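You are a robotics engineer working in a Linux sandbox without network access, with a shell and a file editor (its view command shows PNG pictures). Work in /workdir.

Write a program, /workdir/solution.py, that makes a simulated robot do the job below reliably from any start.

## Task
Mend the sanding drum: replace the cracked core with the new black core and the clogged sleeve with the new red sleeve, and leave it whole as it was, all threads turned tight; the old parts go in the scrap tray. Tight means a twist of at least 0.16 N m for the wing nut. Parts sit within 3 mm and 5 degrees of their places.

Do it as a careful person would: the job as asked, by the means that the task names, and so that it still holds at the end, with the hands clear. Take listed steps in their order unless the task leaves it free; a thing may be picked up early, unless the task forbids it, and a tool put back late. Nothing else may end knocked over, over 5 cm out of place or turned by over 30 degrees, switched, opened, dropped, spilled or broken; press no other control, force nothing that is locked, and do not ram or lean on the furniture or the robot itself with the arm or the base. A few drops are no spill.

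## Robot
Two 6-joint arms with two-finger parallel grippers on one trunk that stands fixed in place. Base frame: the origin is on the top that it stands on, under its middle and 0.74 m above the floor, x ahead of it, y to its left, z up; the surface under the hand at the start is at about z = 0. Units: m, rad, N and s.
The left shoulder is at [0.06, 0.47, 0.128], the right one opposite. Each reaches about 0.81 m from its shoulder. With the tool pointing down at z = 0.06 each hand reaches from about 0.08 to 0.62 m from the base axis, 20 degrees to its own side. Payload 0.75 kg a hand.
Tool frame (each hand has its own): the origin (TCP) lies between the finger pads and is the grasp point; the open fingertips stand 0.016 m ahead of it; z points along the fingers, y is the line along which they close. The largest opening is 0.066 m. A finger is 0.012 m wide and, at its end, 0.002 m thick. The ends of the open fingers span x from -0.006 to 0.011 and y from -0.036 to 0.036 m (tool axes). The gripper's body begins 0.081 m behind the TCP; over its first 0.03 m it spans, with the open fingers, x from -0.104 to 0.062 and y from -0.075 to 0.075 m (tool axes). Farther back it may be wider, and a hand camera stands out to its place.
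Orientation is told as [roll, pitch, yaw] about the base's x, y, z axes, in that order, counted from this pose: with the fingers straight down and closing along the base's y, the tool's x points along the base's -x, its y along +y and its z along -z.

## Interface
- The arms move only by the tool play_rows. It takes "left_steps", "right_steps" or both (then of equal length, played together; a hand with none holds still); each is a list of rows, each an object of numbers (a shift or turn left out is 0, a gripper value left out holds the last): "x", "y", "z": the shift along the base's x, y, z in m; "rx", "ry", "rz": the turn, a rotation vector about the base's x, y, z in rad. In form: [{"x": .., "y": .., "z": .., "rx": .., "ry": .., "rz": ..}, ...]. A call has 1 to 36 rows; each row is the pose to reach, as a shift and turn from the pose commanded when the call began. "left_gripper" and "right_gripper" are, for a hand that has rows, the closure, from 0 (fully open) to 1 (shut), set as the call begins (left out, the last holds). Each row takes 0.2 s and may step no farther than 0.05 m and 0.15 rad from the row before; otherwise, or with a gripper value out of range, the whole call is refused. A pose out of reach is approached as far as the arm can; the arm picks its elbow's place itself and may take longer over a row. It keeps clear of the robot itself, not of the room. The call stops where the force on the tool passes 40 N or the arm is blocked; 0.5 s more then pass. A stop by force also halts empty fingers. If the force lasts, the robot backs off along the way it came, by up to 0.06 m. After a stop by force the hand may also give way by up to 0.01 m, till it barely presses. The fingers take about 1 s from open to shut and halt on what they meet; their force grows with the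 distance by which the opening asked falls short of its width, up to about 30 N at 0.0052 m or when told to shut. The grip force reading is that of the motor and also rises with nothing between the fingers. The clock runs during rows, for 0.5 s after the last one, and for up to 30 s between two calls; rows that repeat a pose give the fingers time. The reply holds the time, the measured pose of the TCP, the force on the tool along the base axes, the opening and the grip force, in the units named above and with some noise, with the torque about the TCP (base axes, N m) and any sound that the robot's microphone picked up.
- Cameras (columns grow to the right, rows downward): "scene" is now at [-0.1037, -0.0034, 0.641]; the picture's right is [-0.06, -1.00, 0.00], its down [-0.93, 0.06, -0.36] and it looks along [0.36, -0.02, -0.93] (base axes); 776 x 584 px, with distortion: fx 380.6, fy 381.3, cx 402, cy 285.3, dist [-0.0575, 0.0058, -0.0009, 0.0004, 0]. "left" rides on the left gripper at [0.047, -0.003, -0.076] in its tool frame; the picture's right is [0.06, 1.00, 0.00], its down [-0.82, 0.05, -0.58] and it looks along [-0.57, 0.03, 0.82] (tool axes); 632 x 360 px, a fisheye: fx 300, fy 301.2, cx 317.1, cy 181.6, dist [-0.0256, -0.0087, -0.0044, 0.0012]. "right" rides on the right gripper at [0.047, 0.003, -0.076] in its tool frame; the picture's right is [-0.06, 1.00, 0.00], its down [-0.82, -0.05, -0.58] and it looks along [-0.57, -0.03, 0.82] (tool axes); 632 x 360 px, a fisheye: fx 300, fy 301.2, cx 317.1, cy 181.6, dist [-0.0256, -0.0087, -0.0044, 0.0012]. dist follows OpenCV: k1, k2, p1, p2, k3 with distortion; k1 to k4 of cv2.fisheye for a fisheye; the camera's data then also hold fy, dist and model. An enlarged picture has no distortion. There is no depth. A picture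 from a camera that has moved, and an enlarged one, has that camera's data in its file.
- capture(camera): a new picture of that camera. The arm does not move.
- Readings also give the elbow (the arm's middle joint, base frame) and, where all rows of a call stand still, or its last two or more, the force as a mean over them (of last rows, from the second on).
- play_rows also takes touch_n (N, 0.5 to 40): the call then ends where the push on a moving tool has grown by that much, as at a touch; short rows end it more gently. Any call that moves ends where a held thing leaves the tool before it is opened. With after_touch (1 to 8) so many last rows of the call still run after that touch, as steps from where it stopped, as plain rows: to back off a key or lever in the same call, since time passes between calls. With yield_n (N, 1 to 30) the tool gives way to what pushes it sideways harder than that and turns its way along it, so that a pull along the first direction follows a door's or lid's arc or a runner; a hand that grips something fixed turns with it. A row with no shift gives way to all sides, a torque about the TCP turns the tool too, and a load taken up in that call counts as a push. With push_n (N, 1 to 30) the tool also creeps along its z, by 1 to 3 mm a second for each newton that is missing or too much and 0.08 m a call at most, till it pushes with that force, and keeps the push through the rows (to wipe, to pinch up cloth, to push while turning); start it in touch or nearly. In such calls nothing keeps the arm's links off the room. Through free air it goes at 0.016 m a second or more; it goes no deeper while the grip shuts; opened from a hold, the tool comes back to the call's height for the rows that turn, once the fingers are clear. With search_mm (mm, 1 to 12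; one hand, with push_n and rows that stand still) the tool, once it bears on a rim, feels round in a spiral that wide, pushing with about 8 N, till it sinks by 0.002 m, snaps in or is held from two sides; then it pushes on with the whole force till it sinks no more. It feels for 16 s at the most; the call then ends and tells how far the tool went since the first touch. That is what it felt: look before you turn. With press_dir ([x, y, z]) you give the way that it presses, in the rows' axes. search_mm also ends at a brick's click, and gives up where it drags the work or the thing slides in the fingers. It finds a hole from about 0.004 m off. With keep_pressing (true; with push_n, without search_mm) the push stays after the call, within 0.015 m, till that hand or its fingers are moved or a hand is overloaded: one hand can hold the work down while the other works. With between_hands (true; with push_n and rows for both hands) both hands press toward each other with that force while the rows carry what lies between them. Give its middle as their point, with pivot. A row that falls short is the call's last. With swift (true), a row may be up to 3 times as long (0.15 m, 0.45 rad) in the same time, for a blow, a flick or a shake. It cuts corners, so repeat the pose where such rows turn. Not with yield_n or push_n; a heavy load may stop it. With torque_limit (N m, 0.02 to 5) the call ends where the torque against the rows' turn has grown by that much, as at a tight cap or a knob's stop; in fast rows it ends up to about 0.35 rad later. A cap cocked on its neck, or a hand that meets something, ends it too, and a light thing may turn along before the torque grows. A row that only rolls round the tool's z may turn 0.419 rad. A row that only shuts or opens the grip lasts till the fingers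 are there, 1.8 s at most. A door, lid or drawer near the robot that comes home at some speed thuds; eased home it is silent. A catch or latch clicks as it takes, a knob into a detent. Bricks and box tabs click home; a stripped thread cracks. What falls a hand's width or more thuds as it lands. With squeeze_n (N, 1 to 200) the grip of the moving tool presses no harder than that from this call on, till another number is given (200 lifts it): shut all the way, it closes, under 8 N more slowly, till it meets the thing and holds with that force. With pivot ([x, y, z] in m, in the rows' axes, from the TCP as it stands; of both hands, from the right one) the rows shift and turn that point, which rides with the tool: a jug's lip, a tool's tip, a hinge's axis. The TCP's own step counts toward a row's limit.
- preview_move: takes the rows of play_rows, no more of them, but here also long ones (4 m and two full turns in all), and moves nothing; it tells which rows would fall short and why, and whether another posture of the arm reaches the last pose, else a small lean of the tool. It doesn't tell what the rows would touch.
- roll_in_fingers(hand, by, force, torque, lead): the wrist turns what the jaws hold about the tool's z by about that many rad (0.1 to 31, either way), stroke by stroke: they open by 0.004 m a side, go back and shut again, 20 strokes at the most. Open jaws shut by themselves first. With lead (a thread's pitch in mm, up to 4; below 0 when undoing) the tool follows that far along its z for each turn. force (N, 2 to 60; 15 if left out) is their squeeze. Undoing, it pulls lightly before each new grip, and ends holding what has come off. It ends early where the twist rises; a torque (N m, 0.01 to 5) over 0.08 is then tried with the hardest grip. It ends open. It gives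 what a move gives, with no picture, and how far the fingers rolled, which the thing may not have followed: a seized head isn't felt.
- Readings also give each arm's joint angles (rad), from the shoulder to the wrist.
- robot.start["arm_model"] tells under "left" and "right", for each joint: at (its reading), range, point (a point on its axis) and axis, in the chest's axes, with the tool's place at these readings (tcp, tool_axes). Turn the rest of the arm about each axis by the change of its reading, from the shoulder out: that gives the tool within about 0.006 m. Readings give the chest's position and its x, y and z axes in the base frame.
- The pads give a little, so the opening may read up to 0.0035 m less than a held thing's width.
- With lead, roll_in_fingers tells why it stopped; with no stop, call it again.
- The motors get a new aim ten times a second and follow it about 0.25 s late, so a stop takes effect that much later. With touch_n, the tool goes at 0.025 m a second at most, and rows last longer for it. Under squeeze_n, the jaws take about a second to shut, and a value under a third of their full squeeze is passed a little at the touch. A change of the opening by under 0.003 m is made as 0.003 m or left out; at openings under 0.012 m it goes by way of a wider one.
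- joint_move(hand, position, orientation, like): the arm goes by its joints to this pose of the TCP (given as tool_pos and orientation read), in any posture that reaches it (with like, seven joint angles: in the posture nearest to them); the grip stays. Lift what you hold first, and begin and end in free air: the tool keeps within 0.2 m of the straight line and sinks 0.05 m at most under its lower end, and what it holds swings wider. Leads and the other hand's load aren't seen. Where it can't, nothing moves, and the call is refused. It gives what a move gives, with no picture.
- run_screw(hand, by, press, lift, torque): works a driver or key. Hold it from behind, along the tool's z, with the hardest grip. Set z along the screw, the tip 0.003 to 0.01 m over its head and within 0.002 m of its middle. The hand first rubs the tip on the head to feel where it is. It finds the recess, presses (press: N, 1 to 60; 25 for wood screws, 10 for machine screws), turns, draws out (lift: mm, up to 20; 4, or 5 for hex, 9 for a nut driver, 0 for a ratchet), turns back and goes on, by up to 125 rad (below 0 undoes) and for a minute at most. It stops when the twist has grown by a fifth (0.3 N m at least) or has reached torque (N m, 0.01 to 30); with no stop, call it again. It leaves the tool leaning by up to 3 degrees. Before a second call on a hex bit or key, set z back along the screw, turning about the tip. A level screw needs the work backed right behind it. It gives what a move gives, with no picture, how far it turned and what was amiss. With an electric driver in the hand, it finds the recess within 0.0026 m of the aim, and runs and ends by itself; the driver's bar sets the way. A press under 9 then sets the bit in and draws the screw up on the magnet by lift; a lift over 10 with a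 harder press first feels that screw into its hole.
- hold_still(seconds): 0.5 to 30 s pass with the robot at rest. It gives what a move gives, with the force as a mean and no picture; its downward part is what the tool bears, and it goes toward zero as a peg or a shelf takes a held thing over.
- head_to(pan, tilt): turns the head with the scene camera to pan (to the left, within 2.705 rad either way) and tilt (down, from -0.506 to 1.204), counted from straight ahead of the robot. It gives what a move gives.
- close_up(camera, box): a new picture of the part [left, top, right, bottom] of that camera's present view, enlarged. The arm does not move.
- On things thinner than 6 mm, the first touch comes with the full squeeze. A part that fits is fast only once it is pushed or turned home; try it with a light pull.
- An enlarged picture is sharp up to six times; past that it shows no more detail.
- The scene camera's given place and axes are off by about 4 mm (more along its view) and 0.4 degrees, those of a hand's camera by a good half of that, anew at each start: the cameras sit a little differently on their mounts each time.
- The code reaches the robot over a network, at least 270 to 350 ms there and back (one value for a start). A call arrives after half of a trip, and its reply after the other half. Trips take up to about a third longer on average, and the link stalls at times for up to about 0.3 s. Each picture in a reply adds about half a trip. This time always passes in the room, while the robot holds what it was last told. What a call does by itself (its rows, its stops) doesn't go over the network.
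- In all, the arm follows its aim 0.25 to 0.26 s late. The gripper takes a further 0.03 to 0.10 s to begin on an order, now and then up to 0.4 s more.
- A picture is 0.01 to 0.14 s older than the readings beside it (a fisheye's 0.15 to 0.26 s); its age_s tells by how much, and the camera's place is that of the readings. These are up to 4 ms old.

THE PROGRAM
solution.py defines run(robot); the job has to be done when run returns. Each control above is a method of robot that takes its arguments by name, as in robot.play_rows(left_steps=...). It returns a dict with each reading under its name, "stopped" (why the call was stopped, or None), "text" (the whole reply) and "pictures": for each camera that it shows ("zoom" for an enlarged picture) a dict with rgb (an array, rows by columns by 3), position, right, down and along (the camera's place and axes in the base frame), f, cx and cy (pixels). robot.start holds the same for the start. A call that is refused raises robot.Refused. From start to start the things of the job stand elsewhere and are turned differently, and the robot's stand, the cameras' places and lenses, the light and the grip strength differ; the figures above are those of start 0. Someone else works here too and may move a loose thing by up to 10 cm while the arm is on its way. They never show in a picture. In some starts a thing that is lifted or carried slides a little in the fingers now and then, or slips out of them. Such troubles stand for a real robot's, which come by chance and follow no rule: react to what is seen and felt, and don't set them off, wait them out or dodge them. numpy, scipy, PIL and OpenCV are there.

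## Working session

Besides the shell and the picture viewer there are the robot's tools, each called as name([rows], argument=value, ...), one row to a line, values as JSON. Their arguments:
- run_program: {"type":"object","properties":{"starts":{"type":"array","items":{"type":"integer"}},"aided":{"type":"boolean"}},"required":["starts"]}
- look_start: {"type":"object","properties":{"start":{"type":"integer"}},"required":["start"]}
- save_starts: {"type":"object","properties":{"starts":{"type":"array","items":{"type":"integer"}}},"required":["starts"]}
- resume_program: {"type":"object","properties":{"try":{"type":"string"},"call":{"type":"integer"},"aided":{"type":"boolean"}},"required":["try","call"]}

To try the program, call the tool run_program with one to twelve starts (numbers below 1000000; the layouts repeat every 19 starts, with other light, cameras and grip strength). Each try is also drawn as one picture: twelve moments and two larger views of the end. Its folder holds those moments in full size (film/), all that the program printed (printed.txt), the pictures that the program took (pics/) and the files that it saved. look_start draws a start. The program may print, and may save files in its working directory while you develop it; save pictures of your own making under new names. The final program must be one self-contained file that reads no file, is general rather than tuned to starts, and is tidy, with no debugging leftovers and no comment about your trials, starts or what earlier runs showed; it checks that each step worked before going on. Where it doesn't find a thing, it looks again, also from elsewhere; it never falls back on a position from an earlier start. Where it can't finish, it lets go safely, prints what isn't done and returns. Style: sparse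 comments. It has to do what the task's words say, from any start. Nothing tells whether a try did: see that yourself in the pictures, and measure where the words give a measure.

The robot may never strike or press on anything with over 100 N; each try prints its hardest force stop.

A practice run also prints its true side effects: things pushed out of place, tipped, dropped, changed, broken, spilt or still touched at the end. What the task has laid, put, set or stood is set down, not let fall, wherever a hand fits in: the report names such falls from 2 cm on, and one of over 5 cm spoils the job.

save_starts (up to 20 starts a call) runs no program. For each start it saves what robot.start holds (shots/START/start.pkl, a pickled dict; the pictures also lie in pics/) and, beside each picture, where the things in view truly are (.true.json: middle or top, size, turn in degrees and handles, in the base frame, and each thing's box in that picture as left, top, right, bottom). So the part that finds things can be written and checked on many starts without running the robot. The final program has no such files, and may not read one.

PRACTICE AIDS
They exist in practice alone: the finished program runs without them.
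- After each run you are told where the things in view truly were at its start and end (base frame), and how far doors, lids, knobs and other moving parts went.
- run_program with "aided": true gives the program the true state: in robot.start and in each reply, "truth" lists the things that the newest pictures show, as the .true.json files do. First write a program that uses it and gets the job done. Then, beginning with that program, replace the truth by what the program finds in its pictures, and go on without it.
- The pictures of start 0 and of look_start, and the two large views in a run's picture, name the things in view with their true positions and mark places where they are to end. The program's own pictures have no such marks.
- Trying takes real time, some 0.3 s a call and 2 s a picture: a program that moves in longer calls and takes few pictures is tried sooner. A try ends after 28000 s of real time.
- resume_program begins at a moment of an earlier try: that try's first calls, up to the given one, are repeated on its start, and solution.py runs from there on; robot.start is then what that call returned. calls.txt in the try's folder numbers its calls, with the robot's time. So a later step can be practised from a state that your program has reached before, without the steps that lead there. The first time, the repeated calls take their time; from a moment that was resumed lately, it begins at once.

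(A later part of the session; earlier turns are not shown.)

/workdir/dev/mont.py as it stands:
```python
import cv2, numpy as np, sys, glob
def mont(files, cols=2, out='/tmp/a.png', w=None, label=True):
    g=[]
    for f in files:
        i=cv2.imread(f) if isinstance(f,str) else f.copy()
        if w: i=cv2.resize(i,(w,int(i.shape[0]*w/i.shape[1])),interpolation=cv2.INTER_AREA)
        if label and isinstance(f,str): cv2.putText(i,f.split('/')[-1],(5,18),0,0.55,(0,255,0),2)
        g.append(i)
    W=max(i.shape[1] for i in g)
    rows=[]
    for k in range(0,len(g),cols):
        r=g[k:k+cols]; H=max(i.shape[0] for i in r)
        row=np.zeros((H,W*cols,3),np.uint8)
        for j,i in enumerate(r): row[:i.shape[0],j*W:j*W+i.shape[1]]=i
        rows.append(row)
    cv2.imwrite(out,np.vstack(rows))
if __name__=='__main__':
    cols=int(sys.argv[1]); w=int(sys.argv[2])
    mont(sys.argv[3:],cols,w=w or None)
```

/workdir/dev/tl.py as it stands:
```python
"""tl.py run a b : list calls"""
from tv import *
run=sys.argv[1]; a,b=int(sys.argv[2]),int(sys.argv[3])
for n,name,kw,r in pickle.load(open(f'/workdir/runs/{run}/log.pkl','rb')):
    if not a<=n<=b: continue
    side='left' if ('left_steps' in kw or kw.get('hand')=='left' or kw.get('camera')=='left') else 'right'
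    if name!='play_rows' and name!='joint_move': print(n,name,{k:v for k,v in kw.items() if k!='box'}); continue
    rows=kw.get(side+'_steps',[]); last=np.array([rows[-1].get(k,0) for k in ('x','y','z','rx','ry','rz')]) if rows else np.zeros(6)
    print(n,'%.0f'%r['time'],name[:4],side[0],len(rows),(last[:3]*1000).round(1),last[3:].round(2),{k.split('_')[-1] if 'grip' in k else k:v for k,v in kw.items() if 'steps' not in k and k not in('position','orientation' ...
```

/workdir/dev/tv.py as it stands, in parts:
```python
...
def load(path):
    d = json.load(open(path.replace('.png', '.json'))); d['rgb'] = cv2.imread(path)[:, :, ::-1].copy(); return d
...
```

run_program(starts=[0,2,3,4,5,6,8,9,11,12,13,14], aided=true)

```text
start 0: the program ran to its end; ended at 708 s after 311 calls; force stops 0; side effects: none; picture: runs/020_start0/film.png
truly, at the start (base frame, m): guide wheel middle [0.2, -0.01, 0.068], turned -90.0 degrees; black core middle [0.18, 0.303, 0.025], turned 166.0 degrees; red sleeve middle [0.007, 0.253, 0.025], turned -158.0 degrees; clamp washer middle [0.2, -0.01, 0.13], turned -90.0 degrees; wing nut middle [0.2, -0.01, 0.149], turned -90.0 degrees; cracked core middle [0.2, -0.01, 0.099], turned -90.0 degrees; clogged sleeve middle [0.2, -0.01, 0.099], turned -90.0 degrees; scrap tray top [0.161, -0.278, 0.004], turned -99.0 degrees; oil can middle [0.53, 0.52, 0.093], turned -60.0 degrees; scrap tray middle [0.161, -0.278, 0.018], turned -99.0 degrees
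truly, at the end (base frame, m): guide wheel middle [0.201, -0.01, 0.068], turned -90.0 degrees; black core middle [0.2, -0.01, 0.099], turned 75.0 degrees; red sleeve middle [0.201, -0.011, 0.099], turned 160.0 degrees; clamp washer middle [0.2, -0.01, 0.13], turned -89.0 degrees; wing nut middle [0.2, -0.01, 0.149], turned 167.0 degrees; cracked core middle [0.155, -0.312, 0.029], turned -104.0 degrees; clogged sleeve middle [0.167, -0.24, 0.029], turned -69.0 degrees; scrap tray top [0.161, -0.277, 0.004], turned -99.0 degrees; oil can middle [0.53, 0.52, 0.093], turned -60.0 degrees; scrap tray middle [0.161, -0.277, 0.018], turned -99.0 degrees

start 2: the program ran to its end; ended at 5 s after 3 calls; force stops 0; side effects: none; picture: runs/020_start2/film.png
truly, at the start (base frame, m): guide wheel middle [0.3, 0.09, 0.068], turned -90.0 degrees; black core middle [0.406, 0.124, 0.025], turned -120.0 degrees; red sleeve middle [0.32, 0.251, 0.025], turned -37.0 degrees; clamp washer middle [0.3, 0.09, 0.13], turned -90.0 degrees; wing nut middle [0.3, 0.09, 0.149], turned -90.0 degrees; clogged sleeve middle [0.3, 0.09, 0.099], turned -90.0 degrees; scrap tray top [0.368, -0.099, 0.004], turned -62.0 degrees; scrap tray middle [0.368, -0.099, 0.018], turned -62.0 degrees; leaflet middle [0.622, 0.151, 0.133], turned -89.0 degrees
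truly, at the end (base frame, m): guide wheel middle [0.3, 0.09, 0.068], turned -90.0 degrees; black core middle [0.406, 0.124, 0.025], turned -120.0 degrees; red sleeve middle [0.32, 0.251, 0.025], turned -37.0 degrees; clamp washer middle [0.3, 0.09, 0.13], turned -90.0 degrees; wing nut middle [0.3, 0.09, 0.149], turned -90.0 degrees; clogged sleeve middle [0.3, 0.09, 0.099], turned -90.0 degrees; scrap tray top [0.368, -0.099, 0.004], turned -62.0 degrees; scrap tray middle [0.368, -0.099, 0.018], turned -62.0 degrees
FAIL 2 Refused('it found no way there; nothing moved')

start 3: the program ran to its end; ended at 722 s after 319 calls; force stops 0; side effects: none; picture: runs/020_start3/film.png
truly, at the start (base frame, m): guide wheel middle [0.15, 0.09, 0.068], turned -90.0 degrees; black core middle [0.201, 0.234, 0.025], turned -144.0 degrees; red sleeve middle [0.046, 0.127, 0.025], turned 147.0 degrees; clamp washer middle [0.15, 0.09, 0.13], turned -90.0 degrees; wing nut middle [0.15, 0.09, 0.149], turned -90.0 degrees; clogged sleeve middle [0.15, 0.09, 0.099], turned -90.0 degrees; scrap tray top [0.186, -0.256, 0.004], turned -60.0 degrees; leaflet middle [0.434, 0.216, 0.133], turned -84.0 degrees; scrap tray middle [0.186, -0.256, 0.018], turned -60.0 degrees; oil can middle [0.48, 0.62, 0.093], turned -60.0 degrees
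truly, at the end (base frame, m): guide wheel middle [0.15, 0.089, 0.068], turned -90.0 degrees; black core middle [0.15, 0.09, 0.099], turned -163.0 degrees; red sleeve middle [0.15, 0.09, 0.099], turned 91.0 degrees; clamp washer middle [0.15, 0.09, 0.13], turned -92.0 degrees; wing nut middle [0.15, 0.09, 0.149], turned -167.0 degrees; cracked core middle [0.206, -0.281, 0.029], turned -63.0 degrees; clogged sleeve middle [0.172, -0.221, 0.029], turned -92.0 degrees; scrap tray top [0.187, -0.254, 0.004], turned -60.0 degrees; oil can middle [0.48, 0.62, 0.093], turned -60.0 degrees; leaflet middle [0.434, 0.216, 0.133], turned -84.0 degrees; scrap tray middle [0.187, -0.254, 0.018], turned -60.0 degrees

start 4: the program ran to its end; ended at 727 s after 320 calls; force stops 0; side effects: none; picture: runs/020_start4/film.png
truly, at the start (base frame, m): guide wheel middle [0.2, 0.09, 0.068], turned -90.0 degrees; black core middle [0.005, 0.248, 0.025], turned 39.0 degrees; red sleeve middle [0.092, 0.104, 0.025], turned 59.0 degrees; clamp washer middle [0.2, 0.09, 0.13], turned -90.0 degrees; wing nut middle [0.2, 0.09, 0.149], turned -90.0 degrees; clogged sleeve middle [0.2, 0.09, 0.099], turned -90.0 degrees; scrap tray top [0.259, -0.258, 0.004], turned -93.0 degrees; leaflet middle [0.411, 0.222, 0.133], turned -82.0 degrees; scrap tray middle [0.259, -0.258, 0.018], turned -93.0 degrees; oil can middle [0.53, 0.62, 0.093], turned -60.0 degrees
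truly, at the end (base frame, m): guide wheel middle [0.2, 0.09, 0.068], turned -89.0 degrees; red sleeve middle [0.201, 0.089, 0.099], turned -157.0 degrees; clamp washer middle [0.2, 0.09, 0.13], turned -86.0 degrees; wing nut middle [0.2, 0.09, 0.149], turned -155.0 degrees; cracked core middle [0.257, -0.296, 0.029], turned -82.0 degrees; clogged sleeve middle [0.26, -0.22, 0.029], turned -115.0 degrees; scrap tray top [0.26, -0.256, 0.004], turned -93.0 degrees; leaflet middle [0.411, 0.222, 0.133], turned -82.0 degrees; scrap tray middle [0.26, -0.256, 0.018], turned -93.0 degrees; oil can middle [0.53, 0.62, 0.093], turned -60.0 degrees

start 5: the program ran to its end; ended at 339 s after 143 calls; force stops 0; side effects: none; picture: runs/020_start5/film.png
truly, at the start (base frame, m): guide wheel middle [0.25, 0.04, 0.068], turned -90.0 degrees; black core middle [0.203, 0.162, 0.025], turned -24.0 degrees; red sleeve middle [0.352, 0.354, 0.025], turned 63.0 degrees; clamp washer middle [0.25, 0.04, 0.13], turned -90.0 degrees; wing nut middle [0.25, 0.04, 0.149], turned -90.0 degrees; clogged sleeve middle [0.25, 0.04, 0.099], turned -90.0 degrees; scrap tray top [0.178, -0.221, 0.004], turned -114.0 degrees; scrap tray middle [0.178, -0.221, 0.018], turned -114.0 degrees; leaflet middle [0.459, -0.08, 0.133], turned -81.0 degrees
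truly, at the end (base frame, m): guide wheel middle [0.25, 0.04, 0.068], turned -90.0 degrees; black core middle [0.203, 0.162, 0.025], turned -24.0 degrees; red sleeve middle [0.352, 0.354, 0.025], turned 63.0 degrees; clamp washer middle [0.304, 0.21, 0.006], turned -71.0 degrees; wing nut middle [0.104, 0.109, 0.012], turned 51.0 degrees; cracked core middle [0.25, 0.04, 0.099], turned -90.0 degrees; clogged sleeve middle [0.195, -0.19, 0.029], turned -82.0 degrees; scrap tray top [0.178, -0.221, 0.004], turned -114.0 degrees; leaflet middle [0.459, -0.08, 0.133], turned -81.0 degrees; scrap tray middle [0.178, -0.221, 0.018], turned -114.0 degrees; oil can middle [0.58, 0.57, 0.093], turned -60.0 degrees
FAIL 143 Mishap('the fingers came down on something')

start 6: the program ran to its end; ended at 199 s after 80 calls; force stops 0; side effects: none; picture: runs/020_start6/film.png
truly, at the start (base frame, m): guide wheel middle [0.25, -0.06, 0.068], turned -90.0 degrees; black core middle [0.344, -0.062, 0.025], turned 26.0 degrees; red sleeve middle [0.16, 0.272, 0.025], turned -118.0 degrees; clamp washer middle [0.25, -0.06, 0.13], turned -90.0 degrees; wing nut middle [0.25, -0.06, 0.149], turned -90.0 degrees; clogged sleeve middle [0.25, -0.06, 0.099], turned -90.0 degrees; scrap tray top [0.326, -0.33, 0.004], turned -82.0 degrees; oil can middle [0.58, 0.47, 0.093], turned -60.0 degrees; scrap tray middle [0.326, -0.33, 0.018], turned -82.0 degrees; leaflet middle [0.561, 0.006, 0.133], turned -90.0 degrees
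truly, at the end (base frame, m): guide wheel middle [0.25, -0.06, 0.068], turned -90.0 degrees; black core middle [0.344, -0.062, 0.025], turned 26.0 degrees; red sleeve middle [0.16, 0.272, 0.025], turned -118.0 degrees; clamp washer middle [0.25, -0.06, 0.13], turned -90.0 degrees; wing nut middle [0.032, -0.122, 0.009], turned 34.0 degrees; clogged sleeve middle [0.25, -0.06, 0.099], turned -90.0 degrees; scrap tray top [0.326, -0.33, 0.004], turned -82.0 degrees; scrap tray middle [0.326, -0.33, 0.018], turned -82.0 degrees; oil can middle [0.58, 0.47, 0.093], turned -60.0 degrees
FAIL 80 Mishap('the part has left the fingers')

start 8: the program ran to its end; ended at 676 s after 304 calls; force stops 0; side effects: none; picture: runs/020_start8/film.png
truly, at the start (base frame, m): guide wheel middle [0.3, -0.06, 0.068], turned -90.0 degrees; black core middle [0.135, 0.053, 0.025], turned -164.0 degrees; red sleeve middle [0.277, 0.085, 0.025], turned 94.0 degrees; clamp washer middle [0.3, -0.06, 0.13], turned -90.0 degrees; wing nut middle [0.3, -0.06, 0.149], turned -90.0 degrees; clogged sleeve middle [0.3, -0.06, 0.099], turned -90.0 degrees; scrap tray top [0.356, -0.344, 0.004], turned -118.0 degrees; scrap tray middle [0.356, -0.344, 0.018], turned -118.0 degrees; oil can middle [0.63, 0.47, 0.093], turned -60.0 degrees; leaflet middle [0.542, 0.044, 0.133], turned -89.0 degrees
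truly, at the end (base frame, m): guide wheel middle [0.3, -0.06, 0.068], turned -90.0 degrees; black core middle [0.3, -0.06, 0.099], turned 141.0 degrees; red sleeve middle [0.301, -0.061, 0.099], turned 87.0 degrees; clamp washer middle [0.299, -0.06, 0.13], turned -94.0 degrees; wing nut middle [0.3, -0.06, 0.149], turned -22.0 degrees; cracked core middle [0.34, -0.373, 0.029], turned -91.0 degrees; clogged sleeve middle [0.373, -0.31, 0.029], turned -93.0 degrees; scrap tray top [0.358, -0.344, 0.004], turned -118.0 degrees; scrap tray middle [0.358, -0.344, 0.018], turned -118.0 degrees; oil can middle [0.63, 0.47, 0.093], turned -60.0 degrees

start 9: the program ran to its end; ended at 75 s after 35 calls; force stops 0; side effects: none; picture: runs/020_start9/film.png
truly, at the start (base frame, m): guide wheel middle [0.25, 0.04, 0.068], turned -90.0 degrees; black core middle [0.131, -0.012, 0.025], turned 65.0 degrees; red sleeve middle [0.299, 0.209, 0.025], turned -87.0 degrees; clamp washer middle [0.25, 0.04, 0.13], turned -90.0 degrees; wing nut middle [0.25, 0.04, 0.149], turned -90.0 degrees; clogged sleeve middle [0.25, 0.04, 0.099], turned -90.0 degrees; scrap tray top [0.224, -0.226, 0.004], turned -85.0 degrees; leaflet middle [0.5, 0.057, 0.133], turned -84.0 degrees; scrap tray middle [0.224, -0.226, 0.018], turned -85.0 degrees
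truly, at the end (base frame, m): guide wheel middle [0.25, 0.04, 0.068], turned -90.0 degrees; black core middle [0.131, -0.012, 0.025], turned 65.0 degrees; red sleeve middle [0.299, 0.209, 0.025], turned -87.0 degrees; clamp washer middle [0.25, 0.04, 0.13], turned -90.0 degrees; wing nut middle [0.25, 0.04, 0.149], turned -90.0 degrees; clogged sleeve middle [0.25, 0.04, 0.099], turned -90.0 degrees; scrap tray top [0.224, -0.226, 0.004], turned -85.0 degrees; leaflet middle [0.5, 0.057, 0.133], turned -84.0 degrees; scrap tray middle [0.224, -0.226, 0.018], turned -85.0 degrees
FAIL 35 Mishap('the fingers came down on something')

start 11: the program ran to its end; ended at 79 s after 41 calls; force stops 0; side effects: none; picture: runs/020_start11/film.png
truly, at the start (base frame, m): guide wheel middle [0.25, -0.06, 0.068], turned -90.0 degrees; black core middle [0.252, 0.289, 0.025], turned -172.0 degrees; red sleeve middle [0.208, 0.192, 0.025], turned -150.0 degrees; clamp washer middle [0.25, -0.06, 0.13], turned -90.0 degrees; wing nut middle [0.25, -0.06, 0.149], turned -90.0 degrees; clogged sleeve middle [0.25, -0.06, 0.099], turned -90.0 degrees; scrap tray top [0.187, -0.238, 0.004], turned -79.0 degrees; leaflet middle [0.446, -0.009, 0.133], turned -100.0 degrees; scrap tray middle [0.187, -0.238, 0.018], turned -79.0 degrees
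truly, at the end (base frame, m): guide wheel middle [0.25, -0.06, 0.068], turned -90.0 degrees; black core middle [0.252, 0.289, 0.025], turned -172.0 degrees; red sleeve middle [0.208, 0.192, 0.025], turned -150.0 degrees; clamp washer middle [0.25, -0.06, 0.13], turned -90.0 degrees; wing nut middle [0.25, -0.06, 0.149], turned -54.0 degrees; clogged sleeve middle [0.25, -0.06, 0.099], turned -90.0 degrees; scrap tray top [0.187, -0.238, 0.004], turned -79.0 degrees; leaflet middle [0.446, -0.009, 0.133], turned -100.0 degrees; scrap tray middle [0.187, -0.238, 0.018], turned -79.0 degrees; oil can middle [0.58, 0.47, 0.093], turned -60.0 degrees
FAIL 41 Mishap('the wing nut does not turn')

start 12: the program ran to its end; ended at 5 s after 3 calls; force stops 0; side effects: none; picture: runs/020_start12/film.png
truly, at the start (base frame, m): guide wheel middle [0.3, 0.04, 0.068], turned -90.0 degrees; black core middle [0.194, 0.11, 0.025], turned 25.0 degrees; red sleeve middle [0.363, 0.177, 0.025], turned 21.0 degrees; clamp washer middle [0.3, 0.04, 0.13], turned -90.0 degrees; wing nut middle [0.3, 0.04, 0.149], turned -90.0 degrees; clogged sleeve middle [0.3, 0.04, 0.099], turned -90.0 degrees; scrap tray top [0.257, -0.167, 0.004], turned -86.0 degrees; scrap tray middle [0.257, -0.167, 0.018], turned -86.0 degrees; leaflet middle [0.548, 0.064, 0.133], turned -85.0 degrees
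truly, at the end (base frame, m): guide wheel middle [0.3, 0.04, 0.068], turned -90.0 degrees; black core middle [0.194, 0.11, 0.025], turned 25.0 degrees; red sleeve middle [0.363, 0.177, 0.025], turned 21.0 degrees; clamp washer middle [0.3, 0.04, 0.13], turned -90.0 degrees; wing nut middle [0.3, 0.04, 0.149], turned -90.0 degrees; clogged sleeve middle [0.3, 0.04, 0.099], turned -90.0 degrees; scrap tray top [0.257, -0.167, 0.004], turned -86.0 degrees; scrap tray middle [0.257, -0.167, 0.018], turned -86.0 degrees; leaflet middle [0.548, 0.064, 0.133], turned -85.0 degrees; oil can middle [0.63, 0.57, 0.093], turned -60.0 degrees
FAIL 2 Refused('it found no way there; nothing moved')

start 13: the program ran to its end; ended at 730 s after 328 calls; force stops 0; side effects: none; picture: runs/020_start13/film.png
truly, at the start (base frame, m): guide wheel middle [0.3, -0.01, 0.068], turned -90.0 degrees; black core middle [0.327, 0.171, 0.025], turned 15.0 degrees; red sleeve middle [0.162, 0.253, 0.025], turned 60.0 degrees; clamp washer middle [0.3, -0.01, 0.13], turned -90.0 degrees; wing nut middle [0.3, -0.01, 0.149], turned -90.0 degrees; clogged sleeve middle [0.3, -0.01, 0.099], turned -90.0 degrees; scrap tray top [0.169, -0.286, 0.004], turned -51.0 degrees; scrap tray middle [0.169, -0.286, 0.018], turned -51.0 degrees; leaflet middle [0.597, -0.002, 0.133], turned -85.0 degrees
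truly, at the end (base frame, m): guide wheel middle [0.3, -0.01, 0.068], turned -90.0 degrees; black core middle [0.3, -0.01, 0.099], turned -1.0 degrees; red sleeve middle [0.299, -0.01, 0.099], turned 60.0 degrees; clamp washer middle [0.3, -0.01, 0.13], turned 174.0 degrees; wing nut middle [0.3, -0.01, 0.149], turned -110.0 degrees; cracked core middle [0.191, -0.309, 0.029], turned -46.0 degrees; clogged sleeve middle [0.145, -0.25, 0.029], turned -37.0 degrees; scrap tray top [0.169, -0.286, 0.004], turned -51.0 degrees; scrap tray middle [0.169, -0.286, 0.018], turned -51.0 degrees; oil can middle [0.63, 0.52, 0.093], turned -60.0 degrees

start 14: the program ran to its end; ended at 219 s after 81 calls; force stops 0; side effects: none; picture: runs/020_start14/film.png
truly, at the start (base frame, m): guide wheel middle [0.3, 0.09, 0.068], turned -90.0 degrees; black core middle [0.15, 0.099, 0.025], turned -115.0 degrees; red sleeve middle [0.398, 0.204, 0.025], turned 17.0 degrees; clamp washer middle [0.3, 0.09, 0.13], turned -90.0 degrees; wing nut middle [0.3, 0.09, 0.149], turned -90.0 degrees; clogged sleeve middle [0.3, 0.09, 0.099], turned -90.0 degrees; scrap tray top [0.352, -0.141, 0.004], turned -103.0 degrees; scrap tray middle [0.352, -0.141, 0.018], turned -103.0 degrees; leaflet middle [0.585, 0.155, 0.133], turned -94.0 degrees
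truly, at the end (base frame, m): guide wheel middle [0.3, 0.09, 0.068], turned -90.0 degrees; black core middle [0.15, 0.099, 0.025], turned -115.0 degrees; red sleeve middle [0.398, 0.204, 0.025], turned 17.0 degrees; clamp washer middle [0.3, 0.09, 0.13], turned -90.0 degrees; wing nut middle [0.234, 0.23, 0.012], turned 20.0 degrees; clogged sleeve middle [0.3, 0.09, 0.099], turned -90.0 degrees; scrap tray top [0.352, -0.141, 0.004], turned -103.0 degrees; leaflet middle [0.585, 0.155, 0.133], turned -94.0 degrees; scrap tray middle [0.352, -0.141, 0.018], turned -103.0 degrees
FAIL 81 Mishap('the part has left the fingers')
```

```bash
cd /workdir/dev; for s in 5 6 9 11 14; do echo == $s; grep -v "fit see_nut" ../runs/020_start$s/trace.txt | grep "^[0-9]" | tail -6 | cut -c1-200; done; echo; python3 tl.py 020_start2 0 3;  python3 tl.py 020_start5 138 143; python3 tl.py 020_start9 32 35;  python3 tl.py 020_start11 34 41; python3 tl.py 020_start6 76 80; python3 tl.py 020_start14 76 81; python3 - <<'E'
import pickle
for s in 2,12:
    st=pickle.load(open(f'/workdir/shots/{s}/start.pkl','rb')); print({k:v for k,v in st.items() if 'tool_pos' in k or 'joint' in k or 'orientation' in k})
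E
```

```text
== 5
137 327s   carry clogged sleeve [ 195 -190   29] y-82.0 t0
137 327s STEP carry cracked core tray
137 327s   plan right yaw 1.21 tilt 0.20
139 331s     fit see_stand q0.75 [253.   42.   -0.5] r[ 0.4 -0.4  1.6] d [0.3 0.  0.8]
139 331s   see_stand r [252.   40.6  -0.4] r[0.  0.  1.5] off [ -1.  -5.  -3.  29. -27.  68.] nut z143.8 yaw -7  
143 338s FAIL Traceback (most recent call last):
== 6
70 178s     fit see_stand q0.94 [253.8 -62.8   1.1] r[-0.  -0.3  1.6] d [0.3 0.1 1. ]
70 178s   see_stand r [253.2 -62.7   0.9] r[0.  0.  1.6] off [ 15.   8.  -2. -47.  -1. -70.] nut z145.5 yaw -49  wing nut [250 -60 158] y-51.0 t0
77 190s   settle miss [-0.1 -0.3  0.5] r [255.2 -61.  173.5] F[-0.3 -0.5  3.6] w0.0660 
79 193s   pick r [253.  -64.8 174.5] r[-0.6  0.4 40.6] F[-0.7 -0.9 -3.9] w0.0477 wing nut [249 -62 186] y-51.0 t0
80 198s    STOP stopped in row 17 (right hand): the held thing left the tool; the commanded pose is now the measured one
80 198s FAIL  dev
== 9
27 56s     fit see_stand q0.98 [257.1  39.7   0.4] r[ 0.1 -0.5 -0.9] d [ 1.  -1.3 -0.6]
27 56s   see_stand r [255.4  38.8   0.5] r[ 0.  0. -0.] off [ -9.  -0. -12.   6.  -9.  16.] nut z136.9 yaw 90  wing nut [250  40 149] y-90.0 t0
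27 56s STEP loosen 15
30 66s     fit see_stand q0.97 [259.2  42.    0.1] r[-0.  -0.1  1. ] d [0.2 0.1 0.2]
30 66s   see_stand l [257.   40.6   0.1] r[0.  0.  0.6] off [ -1.  -0.   1.  10. -36. -92.] nut z135.8 yaw -89  wing nut [250  40 149] y-90.0 t0
35 75s FAIL lambda>
== 11
29 60s STEP loosen 15
31 62s     fit see_stand q0.99 [248.6 -61.4  -0.1] r[0.1 0.1 0.9] d [-0.3  0.1  0. ]
31 62s   see_stand r [250.  -61.6  -0.1] r[0.  0.  0.8] off [ 13.   6.  -4. -35.   6. -18.] nut z136.5 yaw -90  wing nut [250 -60 149] y-90.0 t0
39 75s   settle miss [0.1 0.4 0.2] r [250.1 -61.2 160.1] F[-1.2 -2.1  2.8] w0.0660 
40 78s    STOP stopped in row 5 (right hand): the held thing left the tool; the commanded pose is now the measured one
41 79s FAIL Traceback (most recent call last):
== 14
72 197s     fit see_stand q1.00 [298.1  89.    0.1] r[-0.2 -0.1  0.8] d [ 0.  -0.1 -0. ]
72 197s   see_stand l [297.9  89.5   0.1] r[0.  0.  0.7] off [  3.  -3.   3.   2.  -3. -32.] nut z145.2 yaw 2  wing nut [300  90 158] y1.0 t0
78 210s   settle miss [-0.6 -0.  -0.1] l [297.2  86.1 171.7] F[-0.3  0.6 -2. ] w0.0659 
80 214s   pick l [297.3  90.1 175.3] r[  0.1   0.3 -88. ] F[-2.   2.5 -5.5] w0.0475 wing nut [299  90 188] y1.0 t0
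81 218s    STOP stopped in row 11 (left hand): the held thing left the tool; the commanded pose is now the measured one
81 218s FAIL  dev

1 1 join l 0 [0. 0. 0.] [0. 0. 0.] {} -> [292.1 200.  316.5] [ 0.02  0.02 -0.  ] F [-5.3, 5.8, -7.9] T 0.04 w 0.066 0.1  
2 4 play l 12 [  7.  270.2   1.9] [-0.01 -0.03  0.  ] {} -> [299.3 469.1 320.8] [ 0. -0. -0.] F [1.5, -1.3, 0.1] T 0.01 w 0.066 0.0  
138 331 play r 10 [ 34.1 179.7 -14.2] [ 0.    0.   -0.15] {} -> [235.6 -15.6 188.8] [-0.04 -0.16  1.29] F [2.0, 4.5, 3.5] T -0.05 w 0.0655 0.1  
139 close_up {'camera': 'right'}
140 333 play r 2 [-0.9  0.2 16.7] [ 0.01 -0.    0.  ] {} -> [235.  -16.3 197.4] [-0.04 -0.16  1.29] F [-1.0, -3.9, -4.7] T 0.02 w 0.0655 0.0  
141 335 play r 5 [ 19.3  49.7 -40. ] [ 0.01 -0.01  0.  ] {} -> [254.5  35.5 159.3] [-0.04 -0.18  1.28] F [3.1, 8.7, 2.5] T -0.01 w 0.0655 0.0  
142 337 play r 2 [  0.7   0.5 -29.4] [-0.03  0.01  0.  ] {} -> [254.1  35.1 136.9] [-0.04 -0.16  1.29] F [-1.1, -3.6, 1.8] T 0.03 w 0.0655 0.0  
143 338 play r 4 [-0.9  0.3 -6.6] [ 0.01 -0.01  0.  ] {} -> [254.5  35.8 131.9] [-0.04 -0.16  1.29] F [0.4, 2.2, 3.2] T -0.01 w 0.0655 0.1  
32 70 play l 2 [-0.4  2.4  2.5] [-0.03 -0.01  0.  ] {} -> [256.1  47.  203.2] [ 0.    0.02 -1.46] F [5.5, -13.4, 3.0] T 0.05 w 0.0659 0.0  
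33 72 play l 4 [  0.4  -1.8 -16.2] [0.01 0.   0.  ] {} -> [256.6  45.8 195.9] [ 0.    0.02 -1.46] F [2.8, -3.9, 2.5] T 0.0 w 0.0659 0.1  
34 73 play l 4 [ -0.   -0.1 -10.7] [ 0.  0. -0.] {} -> [256.7  45.5 184.8] [ 0.    0.02 -1.46] F [2.8, -3.7, 3.4] T -0.01 w 0.0659 0.1  
35 75 play l 4 [ -0.   -0.1 -10.7] [ 0.  0. -0.] {} -> [256.9  44.9 178.4] [ 0.    0.02 -1.46] F [0.2, -0.8, 2.1] T 0.01 w 0.0659 0.0  
34 68 play r 4 [  0.9   1.2 -19.7] [-0.01  0.    0.  ] {} -> [248.9 -61.3 186.4] [ 0.03 -0.02  1.54] F [3.3, 8.0, 3.0] T -0.01 w 0.066 0.0  
35 69 play r 4 [  0.1   0.3 -13.6] [0. 0. 0.] {} -> [249.2 -60.9 175.3] [ 0.03 -0.02  1.54] F [2.4, 5.0, 3.1] T 0.03 w 0.066 0.2  
36 71 play r 4 [  0.4   0.8 -20.2] [-0.01  0.01 -0.  ] {} -> [248.9 -60.8 159.9] [ 0.03 -0.02  1.53] F [0.7, 1.6, 3.7] T 0.0 w 0.066 0.1  
37 72 play r 2 [0.8 1.8 4.4] [ 0.01 -0.    0.  ] {} -> [248.9 -61.2 159.7] [ 0.03 -0.02  1.54] F [-2.0, -4.2, 0.1] T -0.01 w 0.066 0.1  
38 73 play r 2 [-0.9 -1.9 11.4] [ 0.02 -0.01 -0.01] {} -> [248.7 -61.2 163.4] [ 0.03 -0.02  1.54] F [3.8, 7.6, 0.3] T -0.02 w 0.066 0.1  
39 75 play r 2 [  0.9   1.  -13.3] [-0.03  0.01 -0.  ] {} -> [249.4 -60.7 161.6] [ 0.03 -0.02  1.53] F [-1.2, -2.1, 2.8] T 0.02 w 0.066 0.0  
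40 78 play r 5 [0. 0. 0.] [ 0.03 -0.05  1.49] {'gripper': 0.52} -> [248.8 -61.5 159.1] [-0.01 -0.03  3.02] F [-0.3, -1.1, -0.6] T -0.02 w 0.03 0.9 stopped in row 5 (right hand): the held thing left the tool; 
41 79 play r 1 [0. 0. 0.] [0. 0. 0.] {'gripper': 0.0} -> [248.8 -61.6 159.1] [-0.01 -0.03  3.02] F [-1.0, -0.7, 0.0] T -0.01 w 0.0659 0.1  
76 188 play r 2 [-1.7 -1.  13. ] [ 0.03 -0.01  0.  ] {} -> [253.3 -60.  177.5] [0.05 0.01 0.62] F [6.3, 12.2, 2.6] T -0.01 w 0.066 0.0  
77 190 play r 2 [ -0.    0.5 -13.6] [-0.03  0.02  0.01] {} -> [252.4 -60.8 176.4] [0.04 0.02 0.62] F [-0.3, -0.5, 3.6] T -0.03 w 0.066 0.0  
78 192 play r 1 [0. 0. 0.] [0. 0. 0.] {'squeeze_n': 20, 'gripper': 1.0} -> [252.2 -60.8 176. ] [0.04 0.02 0.62] F [0.4, -0.5, 6.1] T 0.02 w 0.0477 17.1  
79 193 play r 5 [ 1.  -0.5 42.7] [ 0.02 -0.01  0.  ] {} -> [252.2 -62.7 204. ] [0.04 0.03 0.63] F [-0.7, -0.9, -3.9] T 0.0 w 0.0477 17.6  
80 198 play r 19 [-143.3  -29.7 -129.5] [-0.08  0.06 -1.54] {} -> [107.8 -91.9 136.8] [-0.03  0.04 -0.91] F [0.5, 0.1, 0.3] T 0.01 w 0.0123 0.1 stopped in row 17 (right hand): the held thing left the tool 
76 207 play l 4 [  0.2  -0.1 -13.2] [-0. -0. -0.] {} -> [298.9  87.5 182.1] [-0.    0.01 -1.5 ] F [5.0, -8.9, 1.9] T 0.0 w 0.0659 0.0  
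77 209 play l 4 [  0.2  -0.1 -13.2] [-0. -0. -0.] {} -> [298.9  87.4 171.2] [ 0.    0.01 -1.5 ] F [4.3, -7.2, 2.6] T 0.04 w 0.0659 0.1  
78 210 play l 2 [ 2.2 -1.9  4.1] [-0.01 -0.01 -0.  ] {} -> [298.9  87.  171.3] [ 0.   0.  -1.5] F [-0.3, 0.6, -2.0] T -0.03 w 0.0659 0.0  
79 212 play l 1 [0. 0. 0.] [0. 0. 0.] {'squeeze_n': 20, 'gripper': 1.0} -> [299.6  85.9 173.1] [ 0.  -0.  -1.5] F [-1.7, 2.9, 0.2] T 0.01 w 0.0475 19.5  
80 214 play l 5 [-1.7  1.5 33.3] [0. 0. 0.] {} -> [299.3  86.8 203.1] [ 0.   0.  -1.5] F [-2.0, 2.5, -5.5] T -0.03 w 0.0475 19.7  
81 218 play l 11 [ -66.3  139.  -127.4] [0.01 0.01 0.33] {} -> [233.8 226.9  85.7] [ 0.    0.   -1.17] F [-0.1, 0.9, -1.2] T 0.04 w 0.0 0.0 stopped in row 11 (left hand): the held thing left the tool; 
{'left_tool_pos': [0.292, 0.1998, 0.3104], 'left_orientation': [0.01, 0.009, -0.004], 'left_joint angles': [0.86, 0.038, 0.0, 1.246, 0.0, 1.871, 0.859], 'right_tool_pos': [0.2815, -0.0658, 0.3094], 'right_orientation': [-0.014, 0.007, 0.004], 'right_joint angles': [1.07, 0.555, 0.0, 0.463, 0.002, 2.14, 1.066]}
{'left_tool_pos': [0.2928, 0.1983, 0.3104], 'left_orientation': [0.011, 0.009, -0.002], 'left_joint angles': [0.862, 0.044, 0.0, 1.239, 0.0, 1.873, 0.859], 'right_tool_pos': [0.282, -0.0604, 0.3105], 'right_orientation': [-0.01, 0.005, 0.003], 'right_joint angles': [1.073, 0.621, 0.0, 0.335, 0.0, 2.197, 1.068]}
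```

```bash
cd /workdir/runs; ls 020_start6/film | head -20; python3 ../dev/mont.py 2 900 $(ls 020_start6/film/* | tail -2) $(ls 020_start14/film/* | tail -2)
```

```text
00_0s.png
01_14s.png
02_27s.png
03_47s.png
04_59s.png
05_78s.png
06_92s.png
07_113s.png
08_127s.png
09_154s.png
10_178s.png
11_199s.png
```

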